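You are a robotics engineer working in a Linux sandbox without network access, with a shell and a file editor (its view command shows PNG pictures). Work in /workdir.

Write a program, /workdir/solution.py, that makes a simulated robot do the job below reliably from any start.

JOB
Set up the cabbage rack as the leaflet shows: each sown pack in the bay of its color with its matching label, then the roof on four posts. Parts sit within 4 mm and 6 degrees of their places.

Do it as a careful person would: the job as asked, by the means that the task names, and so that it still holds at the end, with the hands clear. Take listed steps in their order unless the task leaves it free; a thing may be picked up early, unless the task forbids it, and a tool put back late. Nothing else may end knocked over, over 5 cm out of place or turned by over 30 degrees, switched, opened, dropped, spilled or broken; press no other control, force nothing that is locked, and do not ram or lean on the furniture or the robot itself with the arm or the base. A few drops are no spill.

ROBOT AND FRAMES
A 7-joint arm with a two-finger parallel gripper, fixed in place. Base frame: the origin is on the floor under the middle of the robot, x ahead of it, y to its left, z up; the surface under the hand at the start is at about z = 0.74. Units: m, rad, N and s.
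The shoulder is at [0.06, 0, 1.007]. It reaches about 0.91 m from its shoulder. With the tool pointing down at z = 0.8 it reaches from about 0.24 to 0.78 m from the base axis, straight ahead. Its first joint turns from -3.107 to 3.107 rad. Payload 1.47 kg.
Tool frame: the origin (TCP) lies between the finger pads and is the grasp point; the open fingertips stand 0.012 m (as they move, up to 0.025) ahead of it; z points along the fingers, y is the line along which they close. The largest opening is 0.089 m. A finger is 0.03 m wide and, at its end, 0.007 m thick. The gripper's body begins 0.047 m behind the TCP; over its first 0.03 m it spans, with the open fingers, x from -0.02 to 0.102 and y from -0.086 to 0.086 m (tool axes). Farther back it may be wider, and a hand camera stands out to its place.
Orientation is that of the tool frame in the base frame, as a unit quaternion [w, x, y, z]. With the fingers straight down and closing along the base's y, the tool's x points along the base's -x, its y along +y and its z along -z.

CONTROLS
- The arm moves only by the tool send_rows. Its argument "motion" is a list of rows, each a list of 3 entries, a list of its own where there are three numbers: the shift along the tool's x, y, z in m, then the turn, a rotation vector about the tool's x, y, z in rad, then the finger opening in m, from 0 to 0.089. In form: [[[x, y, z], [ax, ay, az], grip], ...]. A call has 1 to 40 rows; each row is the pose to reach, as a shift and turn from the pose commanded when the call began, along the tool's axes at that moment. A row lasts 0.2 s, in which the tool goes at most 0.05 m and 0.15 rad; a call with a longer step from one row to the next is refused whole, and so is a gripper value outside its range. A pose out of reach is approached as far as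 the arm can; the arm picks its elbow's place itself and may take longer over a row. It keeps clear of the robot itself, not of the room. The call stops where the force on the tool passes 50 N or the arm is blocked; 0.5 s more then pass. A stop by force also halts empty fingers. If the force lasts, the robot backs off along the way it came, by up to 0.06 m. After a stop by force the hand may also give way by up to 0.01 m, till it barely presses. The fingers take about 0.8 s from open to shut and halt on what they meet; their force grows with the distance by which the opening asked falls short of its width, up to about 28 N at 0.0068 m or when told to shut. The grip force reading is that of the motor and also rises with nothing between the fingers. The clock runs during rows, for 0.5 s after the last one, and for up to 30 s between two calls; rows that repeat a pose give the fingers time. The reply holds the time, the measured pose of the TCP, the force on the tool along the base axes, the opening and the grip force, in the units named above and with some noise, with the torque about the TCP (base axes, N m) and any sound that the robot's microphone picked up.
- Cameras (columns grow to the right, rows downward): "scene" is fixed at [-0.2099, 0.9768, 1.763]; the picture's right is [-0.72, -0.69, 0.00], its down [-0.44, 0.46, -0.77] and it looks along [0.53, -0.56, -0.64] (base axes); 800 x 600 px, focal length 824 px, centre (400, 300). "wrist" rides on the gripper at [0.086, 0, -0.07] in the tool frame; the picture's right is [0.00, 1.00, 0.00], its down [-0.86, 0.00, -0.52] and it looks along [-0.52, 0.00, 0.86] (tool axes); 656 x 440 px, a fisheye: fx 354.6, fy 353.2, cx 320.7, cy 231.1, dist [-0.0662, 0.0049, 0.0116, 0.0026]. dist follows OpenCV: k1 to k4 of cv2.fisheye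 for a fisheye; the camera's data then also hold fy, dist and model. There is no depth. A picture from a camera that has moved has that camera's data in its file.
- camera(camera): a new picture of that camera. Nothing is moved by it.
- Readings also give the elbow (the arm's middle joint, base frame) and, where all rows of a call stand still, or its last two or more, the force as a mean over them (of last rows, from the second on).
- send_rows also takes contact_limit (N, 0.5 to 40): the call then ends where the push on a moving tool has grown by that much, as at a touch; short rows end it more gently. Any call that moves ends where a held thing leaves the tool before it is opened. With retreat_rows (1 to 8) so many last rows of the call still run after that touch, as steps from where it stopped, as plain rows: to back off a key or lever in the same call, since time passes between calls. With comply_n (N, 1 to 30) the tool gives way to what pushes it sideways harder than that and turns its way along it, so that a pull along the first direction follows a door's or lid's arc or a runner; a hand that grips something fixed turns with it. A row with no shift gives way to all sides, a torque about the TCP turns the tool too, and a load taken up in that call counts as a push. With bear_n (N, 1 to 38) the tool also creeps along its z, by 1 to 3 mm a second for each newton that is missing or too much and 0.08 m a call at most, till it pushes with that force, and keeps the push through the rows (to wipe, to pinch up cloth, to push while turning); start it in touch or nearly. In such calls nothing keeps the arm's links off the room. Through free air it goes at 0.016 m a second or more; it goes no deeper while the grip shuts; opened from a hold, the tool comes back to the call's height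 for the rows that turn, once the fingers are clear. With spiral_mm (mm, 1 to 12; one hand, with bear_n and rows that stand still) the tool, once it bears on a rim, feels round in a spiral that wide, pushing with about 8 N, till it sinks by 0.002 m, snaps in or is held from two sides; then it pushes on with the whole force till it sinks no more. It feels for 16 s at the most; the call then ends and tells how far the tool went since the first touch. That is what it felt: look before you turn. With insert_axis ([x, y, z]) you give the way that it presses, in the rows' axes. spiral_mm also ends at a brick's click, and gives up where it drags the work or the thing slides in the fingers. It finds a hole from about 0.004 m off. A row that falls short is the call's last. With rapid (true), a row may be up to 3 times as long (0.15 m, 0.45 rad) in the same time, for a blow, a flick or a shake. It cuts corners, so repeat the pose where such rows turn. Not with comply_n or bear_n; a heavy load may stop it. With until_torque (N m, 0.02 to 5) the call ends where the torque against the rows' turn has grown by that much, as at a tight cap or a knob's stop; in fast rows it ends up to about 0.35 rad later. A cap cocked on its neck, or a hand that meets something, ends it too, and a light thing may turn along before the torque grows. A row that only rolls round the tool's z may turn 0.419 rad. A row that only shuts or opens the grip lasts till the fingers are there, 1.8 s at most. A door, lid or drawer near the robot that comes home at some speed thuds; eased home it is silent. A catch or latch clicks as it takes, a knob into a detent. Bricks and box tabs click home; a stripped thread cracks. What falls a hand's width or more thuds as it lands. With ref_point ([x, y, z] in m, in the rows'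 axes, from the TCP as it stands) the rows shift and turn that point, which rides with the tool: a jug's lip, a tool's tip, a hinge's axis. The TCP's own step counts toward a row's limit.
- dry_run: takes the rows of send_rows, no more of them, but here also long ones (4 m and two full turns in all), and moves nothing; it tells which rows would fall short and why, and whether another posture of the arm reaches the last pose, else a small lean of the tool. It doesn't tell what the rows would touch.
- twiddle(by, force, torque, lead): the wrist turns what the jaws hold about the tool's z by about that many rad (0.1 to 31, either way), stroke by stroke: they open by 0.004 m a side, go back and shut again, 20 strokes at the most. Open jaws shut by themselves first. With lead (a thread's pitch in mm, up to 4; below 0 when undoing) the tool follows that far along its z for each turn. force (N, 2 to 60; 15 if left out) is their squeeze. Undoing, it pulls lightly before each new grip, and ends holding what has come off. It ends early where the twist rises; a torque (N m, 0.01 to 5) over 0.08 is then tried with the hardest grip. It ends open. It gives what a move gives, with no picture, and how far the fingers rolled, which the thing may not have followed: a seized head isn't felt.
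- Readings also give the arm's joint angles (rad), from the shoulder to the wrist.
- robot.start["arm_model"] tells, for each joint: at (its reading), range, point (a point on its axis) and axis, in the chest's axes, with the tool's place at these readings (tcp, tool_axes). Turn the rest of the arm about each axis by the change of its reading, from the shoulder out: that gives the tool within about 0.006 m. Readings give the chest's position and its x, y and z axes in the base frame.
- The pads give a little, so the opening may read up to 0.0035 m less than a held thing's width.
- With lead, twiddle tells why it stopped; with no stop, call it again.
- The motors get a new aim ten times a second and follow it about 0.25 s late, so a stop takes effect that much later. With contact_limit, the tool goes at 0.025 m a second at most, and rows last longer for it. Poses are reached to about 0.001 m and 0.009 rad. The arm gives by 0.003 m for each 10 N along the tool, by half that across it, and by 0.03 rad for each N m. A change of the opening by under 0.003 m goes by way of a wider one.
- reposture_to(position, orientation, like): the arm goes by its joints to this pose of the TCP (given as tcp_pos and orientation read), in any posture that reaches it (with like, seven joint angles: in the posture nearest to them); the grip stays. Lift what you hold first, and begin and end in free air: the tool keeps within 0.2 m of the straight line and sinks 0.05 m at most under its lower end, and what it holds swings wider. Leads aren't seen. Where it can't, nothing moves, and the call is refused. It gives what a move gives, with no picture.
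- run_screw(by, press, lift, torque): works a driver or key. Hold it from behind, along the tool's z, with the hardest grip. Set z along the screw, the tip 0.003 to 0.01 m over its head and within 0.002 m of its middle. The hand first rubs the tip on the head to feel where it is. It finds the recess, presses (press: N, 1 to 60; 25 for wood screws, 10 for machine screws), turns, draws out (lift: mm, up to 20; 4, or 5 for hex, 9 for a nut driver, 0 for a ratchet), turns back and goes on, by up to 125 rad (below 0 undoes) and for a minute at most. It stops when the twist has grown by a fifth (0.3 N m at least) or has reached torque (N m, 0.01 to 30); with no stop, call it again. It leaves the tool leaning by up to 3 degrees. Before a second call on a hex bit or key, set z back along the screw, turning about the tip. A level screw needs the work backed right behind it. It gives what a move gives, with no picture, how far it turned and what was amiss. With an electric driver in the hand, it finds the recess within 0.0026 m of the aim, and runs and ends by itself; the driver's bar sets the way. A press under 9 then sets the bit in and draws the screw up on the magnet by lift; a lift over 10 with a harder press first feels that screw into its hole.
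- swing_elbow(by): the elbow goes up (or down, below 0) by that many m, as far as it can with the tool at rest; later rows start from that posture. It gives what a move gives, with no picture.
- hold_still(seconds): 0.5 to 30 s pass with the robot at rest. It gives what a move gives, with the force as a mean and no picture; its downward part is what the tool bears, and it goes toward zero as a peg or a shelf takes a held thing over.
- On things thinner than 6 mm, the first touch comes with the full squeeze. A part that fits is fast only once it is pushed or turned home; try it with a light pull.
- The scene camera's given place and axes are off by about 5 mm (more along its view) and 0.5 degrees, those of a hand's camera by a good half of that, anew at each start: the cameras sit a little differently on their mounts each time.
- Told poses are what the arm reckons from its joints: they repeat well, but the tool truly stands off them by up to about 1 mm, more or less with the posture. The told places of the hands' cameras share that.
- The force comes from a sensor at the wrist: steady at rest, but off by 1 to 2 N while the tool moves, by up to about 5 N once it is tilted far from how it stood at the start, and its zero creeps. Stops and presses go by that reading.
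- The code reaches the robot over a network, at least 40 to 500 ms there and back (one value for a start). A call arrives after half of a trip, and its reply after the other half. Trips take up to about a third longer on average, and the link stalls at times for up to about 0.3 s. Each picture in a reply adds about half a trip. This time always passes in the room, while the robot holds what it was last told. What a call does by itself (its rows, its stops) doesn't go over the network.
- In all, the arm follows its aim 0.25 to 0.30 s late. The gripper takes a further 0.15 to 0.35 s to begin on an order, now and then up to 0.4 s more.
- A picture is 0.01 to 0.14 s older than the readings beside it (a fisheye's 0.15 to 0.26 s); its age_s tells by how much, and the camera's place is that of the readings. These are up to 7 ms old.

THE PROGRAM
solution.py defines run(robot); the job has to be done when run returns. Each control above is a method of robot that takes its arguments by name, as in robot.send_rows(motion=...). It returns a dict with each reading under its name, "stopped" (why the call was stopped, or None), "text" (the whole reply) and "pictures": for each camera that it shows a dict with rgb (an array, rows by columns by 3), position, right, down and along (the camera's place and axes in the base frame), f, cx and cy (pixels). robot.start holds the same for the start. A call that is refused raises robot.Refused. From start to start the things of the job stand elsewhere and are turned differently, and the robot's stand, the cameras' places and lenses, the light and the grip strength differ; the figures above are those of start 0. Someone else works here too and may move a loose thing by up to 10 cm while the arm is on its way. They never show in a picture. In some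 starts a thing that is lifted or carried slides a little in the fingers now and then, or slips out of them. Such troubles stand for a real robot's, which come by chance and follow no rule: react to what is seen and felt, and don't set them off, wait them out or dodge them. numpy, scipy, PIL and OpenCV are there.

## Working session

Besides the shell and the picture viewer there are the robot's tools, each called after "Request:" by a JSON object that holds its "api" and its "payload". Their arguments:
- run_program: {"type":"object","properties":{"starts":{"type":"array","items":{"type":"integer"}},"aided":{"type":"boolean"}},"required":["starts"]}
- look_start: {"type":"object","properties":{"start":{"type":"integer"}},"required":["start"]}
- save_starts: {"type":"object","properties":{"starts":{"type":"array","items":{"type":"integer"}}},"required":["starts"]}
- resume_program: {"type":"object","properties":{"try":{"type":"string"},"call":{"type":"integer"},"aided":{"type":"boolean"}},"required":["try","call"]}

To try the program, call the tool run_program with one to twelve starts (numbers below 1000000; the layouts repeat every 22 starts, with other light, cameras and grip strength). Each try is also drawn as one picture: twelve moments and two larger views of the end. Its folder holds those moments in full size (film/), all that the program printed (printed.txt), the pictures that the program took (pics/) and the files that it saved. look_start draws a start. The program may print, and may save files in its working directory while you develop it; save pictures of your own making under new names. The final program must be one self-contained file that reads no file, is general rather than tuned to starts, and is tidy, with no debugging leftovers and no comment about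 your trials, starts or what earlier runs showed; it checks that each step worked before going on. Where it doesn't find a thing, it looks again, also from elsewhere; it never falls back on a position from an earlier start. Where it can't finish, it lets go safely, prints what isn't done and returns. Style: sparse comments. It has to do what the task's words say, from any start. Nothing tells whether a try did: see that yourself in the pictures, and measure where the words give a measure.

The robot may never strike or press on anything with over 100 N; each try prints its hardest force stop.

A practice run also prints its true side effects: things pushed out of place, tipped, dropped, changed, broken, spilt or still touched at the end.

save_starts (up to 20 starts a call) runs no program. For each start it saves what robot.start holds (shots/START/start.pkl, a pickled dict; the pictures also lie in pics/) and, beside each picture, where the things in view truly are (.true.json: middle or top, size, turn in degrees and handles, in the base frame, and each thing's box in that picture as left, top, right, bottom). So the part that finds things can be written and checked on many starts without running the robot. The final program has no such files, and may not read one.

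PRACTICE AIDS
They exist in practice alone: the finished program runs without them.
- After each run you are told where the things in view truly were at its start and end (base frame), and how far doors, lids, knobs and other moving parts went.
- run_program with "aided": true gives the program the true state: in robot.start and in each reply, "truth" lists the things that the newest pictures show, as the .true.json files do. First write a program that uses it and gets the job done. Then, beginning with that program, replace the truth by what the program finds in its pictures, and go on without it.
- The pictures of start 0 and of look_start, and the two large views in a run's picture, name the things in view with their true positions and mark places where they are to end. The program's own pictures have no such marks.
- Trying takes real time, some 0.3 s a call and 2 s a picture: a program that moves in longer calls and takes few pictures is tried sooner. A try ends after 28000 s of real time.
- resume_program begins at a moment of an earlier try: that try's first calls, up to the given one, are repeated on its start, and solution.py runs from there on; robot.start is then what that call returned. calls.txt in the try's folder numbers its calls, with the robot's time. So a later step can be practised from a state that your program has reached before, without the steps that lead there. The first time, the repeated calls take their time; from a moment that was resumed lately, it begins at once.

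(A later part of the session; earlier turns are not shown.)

```bash
cd /workdir && wc -l src/*.py && cat build.sh
```

```text
    90 src/dev.py
   208 src/p0_parts.py
   400 src/p1_vision.py
   215 src/p1z_skin.py
   189 src/p2_arm.py
   330 src/p3_job.py
   210 src/p3z_plan.py
   443 src/p4_steps.py
  2085 total
#!/bin/bash
# ./build.sh | ./build.sh final | ./build.sh RUN_FOLDER CALL (state for resume_program)
cd /workdir
if [ "$1" = final ]; then cat src/p[0-9]*.py | grep -v '# DEV$' > solution.py; else cat src/p[0-9]*.py src/dev.py > solution.py; fi
if [ -n "$2" ]; then echo >> solution.py; echo "_N0[0] = $2" >> solution.py; echo "_RESUME = $(grep "^$2 " runs/$1/states.txt | tail -1 | cut -d' ' -f2-)" >> solution.py; fi
python3 -m py_compile solution.py && wc -l solution.py
# SAB="{'post':(4,2)},seed,(lo,hi)" ./build.sh ... : deliberate drops (dev only)
if [ -n "$SAB" ]; then echo >> solution.py; echo "_SABOTAGE, _SEED, _ROWS = $SAB" >> solution.py; fi
```

```bash
cd /workdir && cat src/p4_steps.py
```

```text
# ---------------------------------------------------------------- the job

# How far a part may have slid in the fingers, along and about the tool's axes.
SLIDE = np.array([0.008, 0.0004, 0.012, 0.01, 0.25, 0.01])
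PECKS = [(0, 0), (1, 0), (-1, 0), (0, 1), (0, -1), (2, 0), (-2, 0)]
PATIENCE, MOST_STEPS, MOST_THINKING = 48, 160, 1500


class Job(Planner):
    def __init__(self, robot):
        super().__init__(robot)
        self.done, self.prepared = set(), set()
        self.doubts, self.shown, self.last_shown, self.upset, self.origin = 0, False, None, False, None

    # ---- taking

    def confirm(self, name, view):
        """Updates the pose of a part that is about to be taken; tells whether it was seen."""
        if name in self.fallen:
            pose, likeness = find_near(name, [self.for_finding(name, view)], self.at[name], 0.002 * LEVEL_WAY)
            note('   confirm', name, likeness, (pose.p - self.at[name].p) * 1000, off_truth(name, pose))  # DEV
            if likeness > 0.3:
                self.at[name] = pose
            return likeness > 0.3
        return self.measure(self.on[name][0] if name in self.on else name, view)

    def lose(self, name):
        self.done.discard(name)
        self.lost[name] = self.forget(name)

    def pick(self, names):
        arm, fallen = self.arm, [name for name in names if name in self.fallen]
        grasp = self.choose(fallen) or self.choose([name for name in names if name not in fallen and (name in PACKS or not fallen)])
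        if grasp is None:
            return self.drag((fallen or names)[0])
        name, before = grasp.name, self.at[grasp.name]
        back = standoff(grasp.hand, before(SHAPES[kind(name)]))
        arm.set_grip(self.can_take(grasp, before, self.obstacles(name), 0.001))
        self.failed.append(grasp.hand)
        self.travel(backed(grasp.hand, back))
        self.failed.pop()
        view = self.look()
        if not self.confirm(name, view):
            return self.locate(self.on[name][0], 0.36) if name in self.on else self.lose(name)
        self.glance(view, self.on[name][0] if name in self.on else name)
        pose = self.at[name]
        grasp = grasp._replace(hand=pose @ before.inverse() @ grasp.hand)
        opening = self.can_take(grasp, pose, self.obstacles(name), 0.001)
        if opening and pose.distance(before) < 0.01 and pose.angle(before) < 8 * DEG:
            arm.set_grip(opening)
            arm.move(backed(grasp.hand, back - 0.012))
            self.take(grasp)

    def take(self, grasp):
        arm, name, pose, opening = self.arm, grasp.name, self.at[grasp.name], self.arm.grip
        away = arm.aim
        if arm.feel(grasp.hand.p - arm.aim.p, 5) and not (grasp.touch and arm.pose.distance(grasp.hand) < 0.005):
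            trouble = 'the fingers met something on the way to the ' + name
        elif name in STANDING and name not in self.fallen and not (
                self.measure(name, self.look()) and self.at[name].distance(pose) < 0.005 and self.at[name].angle(pose) < 5 * DEG):
            trouble = 'the %s is not where it was' % name
        else:
            if grasp.touch:
                arm.feel(-(OVER_FLOOR + 0.004) * UP, 3, 0.0015)
            arm.set_grip(grasp.grip.squeeze)
            note('   gripped', name, arm.gap, arm.force, (arm.pose.p - grasp.hand.p) * 1000)  # DEV
            trouble = None if self.holds(grasp.grip) and arm.gap < 1.5 * grasp.width + 0.002 else 'the fingers missed the ' + name
        if trouble:
            self.failed.append(grasp.hand)
            arm.set_grip(opening)
            arm.move(away, step=0.012)
            if name in self.fallen:
                self.lose(name)
            raise Setback(trouble)
        rise = LIFT if name in self.on or name in self.fallen else 0.03
        self.held = Hold(name, self.between_pads(arm.pose.inverse() @ self.forget(name), grasp.grip), grasp.grip)
        self.misses, self.doubts, self.shown, self.upset, self.origin = 0, 0, False, False, pose
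        sabotage(self)  # DEV
        arm.shift(rise * UP, 0.009)

    @staticmethod
    def between_pads(pose, grip):
        """A part's pose in the hand once the pads have squared it and brought it to their middle."""
        axis = max((pose.R @ axis for axis in grip.axes), key=lambda axis: axis @ Y)
        pad = (fingertip(grip.width) - PAD) * UP
        pose = Pose(pad, turn_between(axis, Y)) @ pose.shifted(-pad)
        return pose.shifted(-pose(grip.points[0])[1] * Y)

    def holds(self, grip):
        return self.arm.gap > max(0.4 * grip.width, grip.squeeze + 0.0012)

    def check_hold(self):
        name, inhand, grip = self.held
        if not self.holds(grip):
            raise Setback('the %s has left the fingers' % name)
        slid = POST_SHAFT - inhand.local([0, 0, fingertip(0)])[2]
        if name in POSTS and self.arm.gap < 0.8 * grip.width and slid > 0.012:
            self.held = Hold(name, inhand @ Pose(-(slid + 0.004) * UP), grip)
            raise Setback('the %s has slid down to its tenon' % name)

    def drag(self, name):
        """Draws a part that the fingers cannot get round into the open."""
        arm = self.arm
        hand, by = self.plan_drag(name)
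        note('   drag', name, hand.p, tool_angles(hand.R) / DEG, by)  # DEV
        self.failed.append(hand)
        arm.set_grip(0.0)
        self.travel(hand.shifted(0.03 * UP))
        if not self.confirm(name, self.look()) or arm.feel(-0.04 * UP, 3, 0.003):
            if arm.pose.p[2] < hand.p[2] + 0.01:
                arm.follow(arm.route([arm.aim.shifted(by)], 0.006), bear_n=4)
        arm.shift(0.04 * UP)
        self.lose(name)

    # ---- the part in the hand

    def hand_for(self, pose):
        return pose @ self.held.pose.inverse()

    def note_load(self, pose):
        self.held = self.held._replace(pose=self.arm.pose.inverse() @ pose)

    def slid(self, views, spread=SLIDE):
        hand = self.arm.pose
        return find_near(self.held.name, views, self.load, spread, hand.R, self.load.local(hand([0, 0, PAD])))[0]

    def see_load(self):
        """Measures how the load sits in the fingers; gives the picture with it blanked out, or None if that took a trip."""
        self.check_hold()
        name, view, load = self.held.name, self.look(), self.load
        if name in STANDING:
            pose, sure = self.fit_load(view)
        elif name in POSTS:
            pose, quality = fit([view], post_model(), load, np.array([0.001, 0.001, 0.001, 0.05, 0.05, 1e-5]), 0.008, load.local(self.arm.pose.p))
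            sure = quality > 0.3 and pose.distance(load) < (0.008 if self.shown else 0.004)
            note('   held post', quality, (pose.p - load.p) * 1000, off_truth(name, pose))  # DEV
        elif abs(self.held.pose.R[1, 1]) > 0.5:
            # A label that is held by its faces shows only its edge: that tells whether it has slid, but not how.
            pose, sure = load, abs(label_end(view, name, load, self.arm.pose.p)) < 0.0055
            note('   held label', label_end(view, name, load, self.arm.pose.p) * 1000, off_truth(name, load))  # DEV
        else:
            pose, sure = self.fit_label(view)
        if sure:
            self.note_load(pose)
        elif self.doubts < 3:
            return self.show_load()
        return self.without_load(view)

    def fit_load(self, view):
        """The pose of a held pack or roof by its edges, and whether that is sure."""
        name, load = self.held.name, self.load
        model, pivot = self.model(name), load.local(self.arm.pose.p)
        starts = [load]
        for _ in range(2):
            fits = [fit([view], model, start, LOOSE, pivot=pivot) for start in starts]
            quality, score, pose = max(((q, agreement(view, model, pose), pose) for pose, q in fits), key=lambda f: f[0] + f[1])
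            note('   held', name, quality, score, load.local(pose.p) * 1000, turn_vector(load.R.T @ pose.R) / DEG, off_truth(name, pose))  # DEV
            if quality > 0.65 and score > 0.8 and len(starts) == 1:
                break
            found = self.slid([view], SLIDE + (0, 0.003, 0, 0.12, 0, 0.12))
            starts = [pose, found] + ([found @ Pose(np.zeros(3), turn(np.pi * UP))] if name in PACKS else [])
        return pose, quality > 0.5 and score > 0.6

    def fit_label(self, view):
        """The same for a label that is held by its edges."""
        load = self.load
        model, pivot = self.model(self.held.name), load.local(self.arm.pose([0, 0, 0.025]))
        fits = [fit([view], model, start, np.array([0.001, 0.001, 0.003, 0.1, 0.02, 0.03]), 0.004, pivot) for start in (load, self.slid([view]))]
        pose, quality = max(fits, key=lambda f: f[1])
        note('   held label by edges', [f[1] for f in fits], (pose.p - load.p) * 1000, pose.tilt / DEG, off_truth(self.held.name, load), off_truth(self.held.name, pose))  # DEV
        return pose, quality > 0.45

    def scene_view(self, grey=None, fix=np.zeros(6)):
        picture = self.robot.camera(camera='scene')['pictures']['scene']
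        grey = bench_grey(picture['rgb']) if grey is None else grey
        return View(picture, grey, fix, self.arm.pose, self.arm.gap), grey

    def show_load(self):
        """Holds the load side on to the scene camera, which sees what the hand's camera cannot tell."""
        name, rack, model = self.held.name, self.at['rack'], self.model('rack')
        self.doubts += 1
        before, grey = self.scene_view()
        side, obstacles, options = heading_of(before.camera.p - rack.p), self.obstacles(), []
        lean = lean_of(turn_between(self.load.R[:, 2], UP) @ self.arm.pose.R)
        skin = Skin(name, 900, np.zeros(3))
        material = skin.patches[0][0]
        for x, y, z, sign in itertools.product(span(-0.3, 0.3, 0.1), (-0.25, -0.18, -0.1), (0.1, 0.17), (-1, 1)):
            hand = Pose(rack([x, y, z]), tool(side + sign * np.pi / 2, np.clip(lean, -0.5, 0.5)))
            hand = hand.shifted(-hand.R @ self.held.pose.p)
            load = hand @ self.held.pose
            behind = before.share(material, load(3 * SHAPES[kind(name)] - 2 * centre_of(name)))
            if comfortable(hand, 2.6) and self.room(hand, obstacles) > 0.025 and not np.isnan(behind):
                hidden = max(hidden_by_arm(hand, load.p, before.camera.p), -0.03)
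                tried = self.doubts > 1 and hand.distance(self.last_shown) < 0.15
                options.append((10 * hidden + 2 * behind + tried + hand.distance(self.arm.pose), len(options), hand))
        if not options:
            raise Setback('no place to show the ' + name)
        self.last_shown = min(options)[-1]
        self.travel(self.last_shown)
        self.check_hold()
        scene, _ = self.scene_view(grey)
        scene.expected[..., 1] = 1 - cv2.dilate(before.material(material), np.ones((3, 3)))
        seen, _ = search(before, model, rack.p, 0.04, rack.yaw + np.arange(-2, 3) * DEG)
        fix = np.r_[0, 0, 0, turn_vector(turn_between(unit(before.told.local(seen.p)), unit(before.told.local(rack.p))))]
        quality = fit([before, scene], model, rack, np.full(6, 1e-4), 0.008, fix=fix)[1]
        pose = self.slid([self.look(), scene], 1.3 * SLIDE)
        likeness = skin.likeness([scene], pose)
        note('   shown', quality, fix * 1000, likeness, self.load.local(pose.p) * 1000, turn_vector(self.arm.pose.R.T @ pose.R @ self.load.R.T @ self.arm.pose.R) / DEG, off_truth(name, self.load), off_truth(name, pose))  # DEV
        if quality > 0.3 and likeness > 0.3:
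            self.note_load(pose)
            self.shown = True

    # ---- placing

    def bring(self, pose):
        """Carries the load to a pose; it comes from above, as it may have slid on the way."""
        hand = self.hand_for(pose)
        self.travel(within_reach(hand.shifted((SAG[kind(self.held.name)] - SAG['pack']) * UP), min(0.004, spare_reach(hand))))
        self.check_hold()
        if self.arm.aim.distance(hand) > 0.005:
            self.arm.move(hand)

    def carry(self):
        self.check_hold()
        name, inhand, _ = self.held
        if self.upset:
            self.upset = False
            return self.see_load() if name in STANDING else self.show_load()
        seat = self.misses < 3 and self.way_in(name, inhand, self.arm.gap, self.obstacles(), self.arm.aim)
        self.put_in(name, seat) if seat else self.put_down(name)

    def lower(self, to, stages):
        """Lowers the load through (height over `to`, force, step) till it touches; gives that height, or None."""
        for height, limit, step in stages:
            if self.arm.feel((to.p[2] + height - self.load.p[2]) * UP, limit, step):
                self.check_hold()
                note('   lowered', (self.load.p - to.p) * 1000, self.arm.force, self.arm.gap)  # DEV
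                return self.load.p[2] - to.p[2]
        note('   no touch')  # DEV

    def release(self, pose):
        arm, name = self.arm, self.held.name
        opening = access(arm.pose.shifted(0.003 * UP), arm.gap, self.obstacles())
        arm.set_grip(opening[1] if opening[0] > 0 else arm.gap + 0.0055)
        self.held = None
        self.at[name] = pose
        arm.shift(-standoff(arm.pose, pose(SHAPES[kind(name)])) * arm.aim.R[:, 2], 0.012)

    def put_down(self, name):
        if name in PACKS and self.see_load() is None:
            return
        place = self.free_place()
        self.bring(place.shifted(HOVER * UP))
        view = self.see_load() if name in STANDING else self.without_load(self.look())
        if view is None or self.load.angle(place) > 5 * DEG:
            return
        self.glance(view)
        if load_clearance(name, place.shifted(0.012 * UP), self.obstacles()) < 0.008:
            return
        self.arm.move(self.hand_for(place.shifted(0.02 * UP)))
        self.lower(place, ((0.006, 3, 0.005), (-0.025, 3, 0.0012)))
        self.release(place)
        if name not in STANDING or place.tilt > DEG:
            self.fallen.add(name)
        if not self.confirm(name, self.look()):
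            self.lose(name)

    def put_in(self, name, seat):
        arm, socket = self.arm, SOCKETS[kind(name)]
        carrier, before = self.seat(name)
        self.bring(seat.shifted((socket.depth + HOVER) * UP - socket.before * before.R[:, 1]))
        expected, view = self.load, self.see_load()
        if view is None:
            return
        if not self.measure('rack', view) and (name, 'rack') not in self.prepared:
            self.prepared.add((name, 'rack'))
            return self.locate('rack', 0.42)
        if name in LABELS:
            self.place(carrier, self.check_seated(carrier, view) or self.at[carrier])
        seat = self.seat(name)[1] @ before.inverse() @ seat
        if seat.distance(before) > 0.01 or self.load.distance(expected) > 0.01 or self.load.angle(seat) > 6 * DEG:
            return
        arm.move(self.hand_for(seat.shifted((socket.depth + HOVER - 0.008) * UP)))
        stages = ((socket.depth + 0.005, 4, 0.005), (socket.depth - 0.009, 4, 0.0015), (0.006, socket.touch, 0.005), (-0.012, socket.touch, 0.0012))
        ahead = heading_vector(tool_angles(arm.aim.R)[0])
        for along, across in PECKS:
            by = (seat.p - self.load.p) * (1, 1, 0) + 0.0022 * (along * ahead + across * np.cross(UP, ahead))
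            if np.linalg.norm(by) > 0.0005:
                arm.shift(by)
            height = self.lower(seat, stages)
            if height is not None and height < socket.depth - 0.008:
                self.release(seat)
                self.mount(name, seat)
                return self.verify(name, [self.look()] if name in STANDING else [])
            if height is None or abs(height - socket.depth) > 0.005 or (name in LABELS and not self.shown):
                break
            arm.shift((socket.depth + 0.005 - height) * UP)
        self.misses += 1
        arm.shift((seat.p[2] + socket.depth + HOVER - self.load.p[2]).clip(0.015) * UP, 0.008)
        self.prepared.discard((name, 'rack'))
        self.locate('rack', 0.42) if name in STANDING or self.misses > 1 else self.show_load()

    # ---- checking

    def mount(self, name, seat):
        carrier = self.seat(name)[0]
        self.on[name] = carrier, self.at[carrier].inverse() @ seat
        self.place(name, seat)
        self.fallen.discard(name)
        self.done.add(name)

    def seated(self, name, pose):
        seat, centre = self.seat(name)[1], centre_of(name)
        turned = min(pose.angle(Pose(seat.p, seat.R @ turn(angle * DEG * UP))) for angle in SOCKETS[kind(name)].turns)
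        off, tilt = {'label': (0.007, 14 * DEG), 'post': (0.005, 9 * DEG)}.get(kind(name), (0.005, 5 * DEG))
        return np.linalg.norm(pose(centre) - seat(centre)) < off and turned < tilt

    def check_seated(self, name, view):
        """The pose of a part if a picture shows it in its seat."""
        if name in POSTS:
            pose, quality = find_near(name, [self.for_finding(name, view)], self.at[name], np.array([0.0015] * 3 + [0.03] * 3))
        else:
            pose, quality = fit([view], self.model(name), self.at[name], LOOSE / 3, 0.005, (1 + (name in STANDING)) * centre_of(name))
        note('   seated', name, quality, self.seat(name)[1].local(pose(centre_of(name)) - centre_of(name)) * 1000, pose.tilt / DEG, self.seated(name, pose), off_truth(name, pose))  # DEV
        return pose if quality > (0.3 if name in POSTS else 0.5) and self.seated(name, pose) else None

    def verify(self, name, views):
        """Makes sure that a part is in its seat, by the given pictures or by new ones from two sides."""
        rack = self.at['rack']
        point, height, backs = self.at[name](1.4 * centre_of(name)), 0.19, (-0.11, 0.11)
        if name not in PACKS + LABELS:
            point, height, backs = rack.p + 0.1 * UP, 0.28, (0.0, 0.14)
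        closer = (self.look_at(point, height, back, rack.yaw + np.pi / 2) for back in backs)
        if not any(self.check_seated(name, view) for view in itertools.chain(views, closer)):
            self.lose(name)

    def find_again(self, name):
        seat = self.seat(name)[1]
        self.at[name], fallen = self.hunt(name, [seat, self.origin or seat])
        del self.lost[name]
        if self.seated(name, self.at[name]):
            self.mount(name, seat)
        elif fallen:
            self.fallen.add(name)

    def read_labels(self):
        """Finds out which label stands where in their block."""
        for _ in range(3):
            block = self.at['label block']
            heading = min(block.yaw + np.pi / 2, block.yaw - np.pi / 2, key=lambda h: abs(wrap(h - azimuth(block.p))))
            view = self.look_at(block.p + 0.06 * UP, 0.2, -0.09, heading)
            if not self.measure('label block', view):
                self.locate('label block')
            elif self.at['label block'].distance(block) < 0.02:
                break
        block = self.at['label block']
        faces = [block(lattice(x + span(-0.012, 0.012, 0.001), 0, span(0.04, 0.108, 0.002))) for x in LABEL_SEATS]
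        for name, k in match_colours([view], faces, LABELS).items():
            self.place(name, block @ Pose([LABEL_SEATS[k], 0, BLOCK_FLOOR]))

    def inspect(self):
        """Looks over all that is set up, before the roof hides it."""
        views = [self.locate('rack', 0.4)]
        views.append(self.look_at(self.at['rack'].p + 0.06 * UP, 0.3, 0.16, self.at['rack'].yaw + np.pi / 2))
        for name in PARTS[:-1]:
            self.verify(name, views[::1 if name in PACKS else -1])

    def prepare(self, what):
        {'label': self.read_labels, 'post': lambda: self.locate('post block', 0.36), 'roof': self.inspect}[what]()
        self.prepared.add(what)

    def next_step(self):
        if self.ground is None:
            return self.get_to_know,
        if self.held:
            return self.carry,
        if self.lost:
            return self.find_again, next(iter(self.lost))
        left = [name for name in PARTS if name not in self.done]
        if left and left[0] not in PACKS and kind(left[0]) not in self.prepared:
            return self.prepare, kind(left[0])
        if left:
            alike = [name for name in left if kind(name) == kind(left[0])]
            return self.pick, sorted(alike, key=lambda name: radius(self.at[name].p))

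    def recover(self):
        """After a setback: notes what has left the fingers, and gets clear of whatever the hand touches."""
        arm = self.arm
        arm.settle()
        if self.held and not self.holds(self.held.grip):
            note('LOST', self.held.name, self.load.p)  # DEV
            self.lost[self.held.name], self.held = self.load, None
        elif self.held:
            self.misses, self.upset = self.misses + 1, True
        clear = within_reach(arm.pose.shifted(0.04 * UP))
        for _ in range(2):
            if arm.pose.p[2] < min(1.05, clear.p[2] - 0.01):
                arm.follow(arm.route([clear], 0.012))
        if self.ground is not None:
            self.glance(self.without_load(self.look()))

    def complete(self):
        """Works till all is done or nothing helps any more; gives the last trouble."""
        most, strain, trouble = 0, 0, None
        for _ in timely(range(MOST_STEPS), MOST_THINKING):
            if not self.next_step() or strain >= PATIENCE:
                break
            step, *what = self.next_step()
            checkpoint(self, step.__name__, *what)  # DEV
            try:
                self.limber_up()
                step(*what)
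            except (Setback, self.robot.Refused) as caught:
                note('SETBACK', caught)  # DEV
                strain, trouble = strain + (12 if step == self.find_again else 3), caught
                self.recover()
            most, strain = max(most, len(self.done)), 0 if len(self.done) > most else strain + 1
        return trouble

    def withdraw(self):
        """Sets down what is still held and takes the hand away."""
        arm = self.arm
        for attempt in range(6):
            try:
                if not self.held:
                    return self.go_up()
                if attempt < 3:
                    self.put_down(self.held.name)
                else:
                    arm.feel((TABLE - arm.pose.p[2]) * UP, 4)
                    self.release(self.load)
            except (Setback, self.robot.Refused):
                self.recover()


def run(robot):
    job = Job(robot)
    restore(job)  # DEV
    trouble = job.complete()
    job.withdraw()
    left = [name for name in PARTS if name not in job.done]
    print('Not done: %s (%s).' % (', '.join(left), trouble) if left else 'The cabbage rack is set up.')
```

```bash
cd /workdir && cat src/p3_job.py
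```

```text
# ---------------------------------------------------------------- the bench

Hold = collections.namedtuple('Hold', 'name pose grip')
NOTHING = np.zeros((0, 3))


class Bench:
    """What is known of the things on the bench, and the looks and moves that keep clear of them."""

    def __init__(self, robot):
        self.robot, self.arm = robot, Arm(robot)
        self.grey, self.fix, self.ground = None, np.zeros(6), None
        self.at, self.bays, self.lost, self.fallen = {}, {}, {}, set()
        self.held, self.misses = None, 0
        self.on = {name: (block, Pose([x, 0, BLOCK_FLOOR]))
                   for block, names, seats in (('post block', POSTS, POST_SEATS), ('label block', LABELS, LABEL_SEATS))
                   for name, x in zip(names, seats)}

    def riders(self, name):
        direct = [rider for rider, (carrier, _) in self.on.items() if carrier == name]
        return direct + [further for rider in direct for further in self.riders(rider)]

    def place(self, name, pose):
        """Notes a thing's pose, and with it that of all that it carries."""
        self.at[name] = pose
        if name in self.on:
            self.on[name] = self.on[name][0], self.at[self.on[name][0]].inverse() @ pose
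        for rider, (carrier, where) in list(self.on.items()):
            if carrier == name:
                self.place(rider, pose @ where)

    def forget(self, name):
        self.on.pop(name, None)
        self.fallen.discard(name)
        return self.at.pop(name)

    def holes(self):
        """Which post stands in which hole of the rack."""
        return {post: np.hypot(*(HOLES - self.on[post][1].p[:2]).T).argmin() for post in self.riders('rack') if post in POSTS}

    def model(self, name):
        riders = self.riders(name)
        if name == 'post block':
            return post_block_model([POSTS.index(post) for post in riders])
        if name == 'label block':
            return label_block_model()
        if name == 'rack':
            packs = [pack for pack in PACKS if pack in riders]
            model = rack_model([self.bays[pack] for pack in packs], self.holes().values())
            for pack in packs:
                model.include(pack_model(colour_of(pack)), self.on[pack][1], 0.25)
        elif name in PACKS + LABELS:
            model = (pack_model if name in PACKS else label_model)(colour_of(name))
        else:
            model = roof_model() if name == 'roof' else post_model()
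        if name in ['rack'] + self.riders('rack') and name != 'roof':
            model.solids = [(self.at[name].inverse() @ self.at[rider], SIZES[kind(rider)]) for rider in self.riders('rack')]
        return model

    def obstacles(self, without=None):
        shapes = [pose(SHAPES[kind(name)]) for name, pose in self.at.items() if name != without]
        return np.asfortranarray(np.vstack([NOTHING] + shapes), np.float32)

    def room(self, pose, obstacles):
        least = clearance(pose, self.arm.gap, obstacles)
        if self.held:
            least = min(least, load_clearance(self.held.name, pose @ self.held.pose, obstacles, SAG[kind(self.held.name)]))
        return least

    @property
    def load(self):
        return self.arm.pose @ self.held.pose

    def travel(self, goal):
        """Takes the hand and its load to a pose by the lowest way that is clear."""
        arm, obstacles = self.arm, self.obstacles()
        start = arm.aim
        ends = [self.room(pose, obstacles) for pose in (start, goal)]
        high, best = max(start.p[2], goal.p[2]), None
        for height, inward in [(None, 0)] + [(high + up, inward) for up in (0, 0.03, 0.06, 0.1, 0.15, 0.22) for inward in (0, 0.08)]:
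            goals = [goal]
            if height is not None:
                over = [within_reach(pose.shifted((height - pose.p[2]) * UP), min(0.01, spare_reach(pose))) for pose in (start, goal)]
                drawn = [within_reach(pose.shifted(-inward * heading_vector(azimuth(pose.p)))) for pose in over]
                goals = [over[0], *(drawn if inward else []), over[1], goal]
            poses = arm.route(goals, 0.015, 0.12)
            merit = min(spare_reach(pose) for pose in poses) - min(0.004, spare_reach(start), spare_reach(goal)) + 1e-4
            for pose in poses:
                if best is not None and merit < best[0]:
                    break
                wanted = min(0.012, *[end - 0.001 + 0.15 * np.hypot(*(pose.p - at.p)[:2]) for end, at in zip(ends, (start, goal))])
                merit = min(merit, self.room(pose, obstacles) - wanted)
            if best is None or merit > best[0]:
                best = merit, goals
            if merit >= 0:
                break
        if best[0] < 0: note('   tight way', best[0], ends, goal.p)  # DEV
        if best[0] < -0.008 or ends[1] < 0.001:
            raise Setback('no clear way')
        arm.move(*best[1])

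    def go_up(self):
        """Takes the hand up into free air; there a wrist or an elbow that has wound up is set right."""
        arm, side = self.arm, azimuth(self.arm.aim.p)
        high = Pose(SHOULDER + 0.5 * heading_vector(side) + 0.13 * UP, tool(side))
        if arm.wound_up:
            with contextlib.suppress(Setback):
                self.travel(within_reach(Pose(high.p, arm.aim.R)))
            if arm.pose.p[2] > 1.05:
                return arm.reposture(high)
        self.travel(high)

    def limber_up(self):
        if self.arm.wound_up and (self.misses or not self.held):
            self.go_up()

    def look(self):
        picture = self.robot.camera(camera='wrist')['pictures']['wrist']
        return View(picture, self.grey, self.fix, self.arm.pose, self.arm.gap)

    def without_load(self, view):
        if self.held:
            view.cover(self.load(SHAPES[kind(self.held.name)]))
        return view

    def look_at(self, point, height, back=0.0, heading=None):
        """A picture of a point from about `height` above it and `back` before it, or as near to that as can be."""
        heading = azimuth(point) if heading is None else heading
        self.limber_up()
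        obstacles, options = self.obstacles(), []
        for further, higher, off in itertools.product(span(-0.24, 0.28, 0.04), (0, 0.04, 0.1, -0.04, 0.16), (0, -10, -20, 10)):
            eye = point + (height + higher) * UP - (back + further) * heading_vector(heading)
            R = tool(heading, np.arctan2(back + further, height + higher) + (24 + off) * DEG)
            options.append((abs(further) + max(higher, -2 * higher) + 0.002 * abs(off), Pose(eye - R @ CAMERA_AT, R)))
        for _, pose in sorted(options, key=lambda option: option[0]):
            if spare_reach(pose) > 0.015 and comfortable(pose) and forearm(pose)[2] > 0.25 and self.room(pose, obstacles) > 0.02:
                self.travel(pose)
                return self.without_load(self.look())
        raise Setback('no place to look from')

    def taken(self, name):
        others = ['rack', 'roof'] + (['post block', 'label block'] if 'block' in name else [])
        return [(self.at[other], SIZES[other]) for other in others if other in self.at and other != name and other not in self.on]

    def spot(self, name, view, centre, within):
        """Searches a picture for a thing that stands on the bench; gives the best pose and a score, over 1 if sure."""
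        model = self.model(name)
        pose, score = search(view, model, centre, within, taken=self.taken(name))
        pose, quality = fit([view], model, pose)
        sure = score > 0.5 and quality > 0.5 and agreement(view, model, pose) > 0.72
        return self.facing(name, pose), sure + 0.6 * score + 0.3 * quality

    def facing(self, name, pose):
        """Of the two ways that a two-sided thing can be read, the one known before, else that of the rack."""
        like = self.at.get(name, self.at.get('rack'))
        if name in PACKS or name == 'rack' or like is None or pose.R[:, 0] @ like.R[:, 0] >= 0:
            return pose
        return pose @ Pose(np.zeros(3), turn(np.pi * UP))

    def measure(self, name, view):
        """Updates a thing's pose from a picture, also if it has been moved; tells whether it was seen."""
        model, known = self.model(name), self.at[name]
        near, _ = search(view, model, known.p, 0.03, known.yaw + np.arange(-12, 13, 3) * DEG)
        fits = [fit([view], model, start) for start in (known, near)]
        scores = [(quality, agreement(view, model, pose)) for pose, quality in fits]
        best = int(sum(scores[1]) > sum(scores[0]) + 0.03)
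        pose, (quality, score) = fits[best][0], scores[best]
        note('   measure', name, best, quality, score, (pose.p - known.p) * 1000, wrap(pose.yaw - known.yaw) / DEG, off_truth(name, pose))  # DEV
        if quality < 0.52 or score < (0.72 if name in PACKS else 0.55) or pose.distance(known) > 0.006:
            pose, score = self.spot(name, view, known.p, 0.16)
            note('   searched', name, score, (pose.p - known.p) * 1000)  # DEV
            if score < 1:
                return False
        self.place(name, pose)
        return True

    def glance(self, view, but=None):
        """Measures anew all that stands loose and is well in sight."""
        for name in STANDING:
            if name in self.at and name != but and name not in self.on and name not in self.fallen:
                top = self.at[name](outline(*np.array(SIZES[kind(name)][:2]) / 2, SIZES[kind(name)][2], 0.02))
                if view.sees(top).all() and np.linalg.norm(top - view.camera.p, axis=1).max() < 0.45:
                    self.measure(name, view)

    def sweeps(self):
        middle = azimuth(self.at['rack'].p if 'rack' in self.at else self.arm.pose.p)
        return [(middle + side * DEG, 0.42) for side in (0, 38, -34, 20, -20, 60, -55, 85, -80) if abs(middle + side * DEG) < 1.7]

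    def look_out(self, heading, out):
        """A picture from high up, and the place on the bench that it is aimed at."""
        self.travel(Pose(SHOULDER + out * heading_vector(heading) + 0.1 * UP, tool(heading, 40 * DEG)))
        return self.without_load(self.look()), SHOULDER + (out + 0.13) * heading_vector(heading)

    def survey(self, names):
        """Sweeps the bench from above till the named things are found; gives the picture that shows each best."""
        found = {name: (0.0, None, None) for name in names}
        sweeps, followed = self.sweeps(), set()
        for count in range(len(sweeps) + len(names)):
            doubtful = [name for name in names if found[name][0] < (1.65 if count < 5 else 1)]
            hints = [name for name in doubtful if name not in followed and count >= 3]
            if hints:
                followed.add(hints[0])
                heading, out = azimuth(found[hints[0]][1].p), np.clip(radius(found[hints[0]][1].p) - 0.15, 0.42, 0.66)
            elif doubtful and sweeps:
                heading, out = sweeps.pop(0)
            else:
                break
            view, centre = self.look_out(heading, out)
            for name in names:
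                pose, score = self.spot(name, view, centre, 0.42)
                if score > found[name][0]:
                    found[name] = score, pose, view
                    if score > 1:
                        self.place(name, pose)
            note('survey', heading / DEG, out, *['%s %.2f' % (n[:3], f[0]) for n, f in found.items()])  # DEV
        missing = [name for name in names if found[name][0] < 1]
        if missing:
            raise Setback('not found: ' + ', '.join(missing))
        return {name: found[name][2] for name in names}

    def locate(self, name, height=0.26):
        """Looks at a thing from close by; if it is not there, from higher up and then all over the bench."""
        for rise in (0, 0.14, None):
            if rise is None:
                self.survey([name])
            view = self.look_at(self.at[name].p + 0.04 * UP, height + (rise or 0))
            if self.measure(name, view):
                return view
        raise Setback(name + ' not found')

    def for_finding(self, name, view, decoys=()):
        """The view, told of all else that is known to be in it."""
        tags = self.at['rack'](lattice(span(-0.145, 0.145, 0.005), (-0.078, -0.07, -0.062), (0.028, 0.036, 0.044)))
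        things = [(points, (0, 0)) for points in (tags, *decoys)]
        for other, pose in self.at.items():
            alike = np.array([colour_of(other) == colour_of(name) or {other, name} <= set(POSTS), kind(other) == kind(name)])
            if other != name:
                things.append((pose(SHAPES[kind(other)]), 0.5 * ~alike * (other != 'leaflet')))
        view.expect(things)
        return view

    def on_ground(self, points):
        """Whether points lie over the part of the bench that things stood on at first."""
        return all(cv2.pointPolygonTest(self.ground, tuple(map(float, point[:2])), False) >= 0 for point in points)

    def tag(self, bay):
        return self.at['rack'](lattice((bay - 2) * BAY_PITCH + span(-0.018, 0.018, 0.006), -0.068, RACK_SIZE[2]))

    def hunt(self, name, guesses):
        """The pose of a part that has got away, and whether it has fallen; looks near where it was last, then all over."""
        hint, height = np.r_[self.lost[name](centre_of(name))[:2], TABLE], 0.36 if name in POSTS + ['roof'] else 0.27
        self.arm.set_grip(OPEN)
        decoys = []

        def find(views, centre, within):
            views, relief = [self.for_finding(name, view, decoys) for view in views], relief_of(self.obstacles(), self.ground)
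            pose, likeness = find_anyhow(name, views, centre, within, relief, [self.lost[name], *guesses])
            note('   hunted' if len(views) > 1 else '   hunt', name, likeness, pose(centre_of(name)), pose.R[2], off_truth(name, pose))  # DEV
            return pose, likeness

        for sweep in [None] + self.sweeps()[:7]:
            view, centre = self.look_out(*sweep) if sweep else (self.look_at(hint, height + 0.08), hint)
            within = 0.36 if sweep else 0.25
            if name in STANDING:
                pose, score = self.spot(name, view, centre, within)
                if score > 1:
                    return pose, False
            pose, likeness = find([view], centre, within)
            if likeness > 0.22:
                centre, guesses = np.r_[pose(centre_of(name))[:2], TABLE], [pose, *guesses]
                aside = 0.09 * heading_vector(azimuth(centre) + np.pi / 2)
                views = [self.look_at(centre + k * aside, height, back, azimuth(centre)) for k, back in ((-1, -0.03), (0, 0.11), (1, -0.03))]
                for view in views:
                    self.glance(view)
                pose, likeness = find(views, centre, 0.12)
                if likeness > 0.35:
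                    return pose, True
                decoys.append(guesses.pop(0)(SHAPES[kind(name)]))
        raise Setback('the %s is not to be found' % name)

    def get_to_know(self):
        """Finds everything, and the hand camera's true place on its mount."""
        arm = self.arm
        self.grey = bench_grey(self.robot.start['pictures']['wrist']['rgb'])
        first = View(self.robot.start['pictures']['wrist'], self.grey, self.fix, arm.pose, arm.gap)
        pose, score = self.spot('rack', first, arm.pose.p, 0.5)
        arm.move(within_reach(Pose([*arm.pose.p[:2], 1.1], arm.aim.R)))
        if score < 1:
            self.survey(['rack'])
        else:
            self.at['rack'] = pose
        views = self.survey(STANDING)
        rack = self.at['rack']
        view = self.look_at(rack([0, 0.04, 0.04]), 0.4)
        if not self.measure('rack', view):
            view = self.locate('rack', 0.4)
        self.at['leaflet'] = find_leaflet(view, self.at['rack'])
        self.calibrate(view)
        for name in STANDING[1:]:
            views[name].correct(self.fix)
            pose, score = self.spot(name, views[name], self.at[name].p, 0.04)
            if score > 1:
                self.place(name, pose)
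        self.ground = cv2.convexHull(np.vstack([self.at[name](SHAPES[kind(name)])[:, :2] for name in STANDING]).astype(np.float32))

    def calibrate(self, overview):
        rack, model, views = self.at['rack'], self.model('rack'), [overview]
        back = rack.yaw + np.pi / 2
        for heading, lean, height in ((90, 0, 0.25), (0, 0, 0.17), (-90, 0, 0.25), (0, 30, 0.17)):
            self.travel(within_reach(Pose(rack([0, -0.03, height]), tool(back + heading * DEG, lean * DEG)), 0.03))
            views.append(self.look())
        fix = self.fix.copy()
        pose, quality = fit(views, model, rack, reach=0.008, fix=fix)
        note('calibrated', fix * 1000, quality, off_truth('rack', pose))  # DEV
        if quality < 0.7:
            raise Setback('the pictures of the rack do not agree')
        self.fix, self.at['rack'] = fix, pose
        self.bays = match_colours([overview, views[-1]], [self.tag(bay) for bay in range(5)], PACKS)


def match_colours(views, places, names):
    """Which of the places, each a set of points, shows the colour of which part."""
    shares = np.nan_to_num([[[view.share(colour_of(name), points) for points in places] for name in names] for view in views]).max(axis=0)
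    rows = range(len(names))
    order = max(itertools.permutations(rows), key=lambda order: shares[rows, order].sum())
    note('   colours', order, shares[rows, order])  # DEV
    if shares[rows, order].min() < 0.06:
        raise Setback('the colours could not be told')
    return dict(zip(names, order))
```

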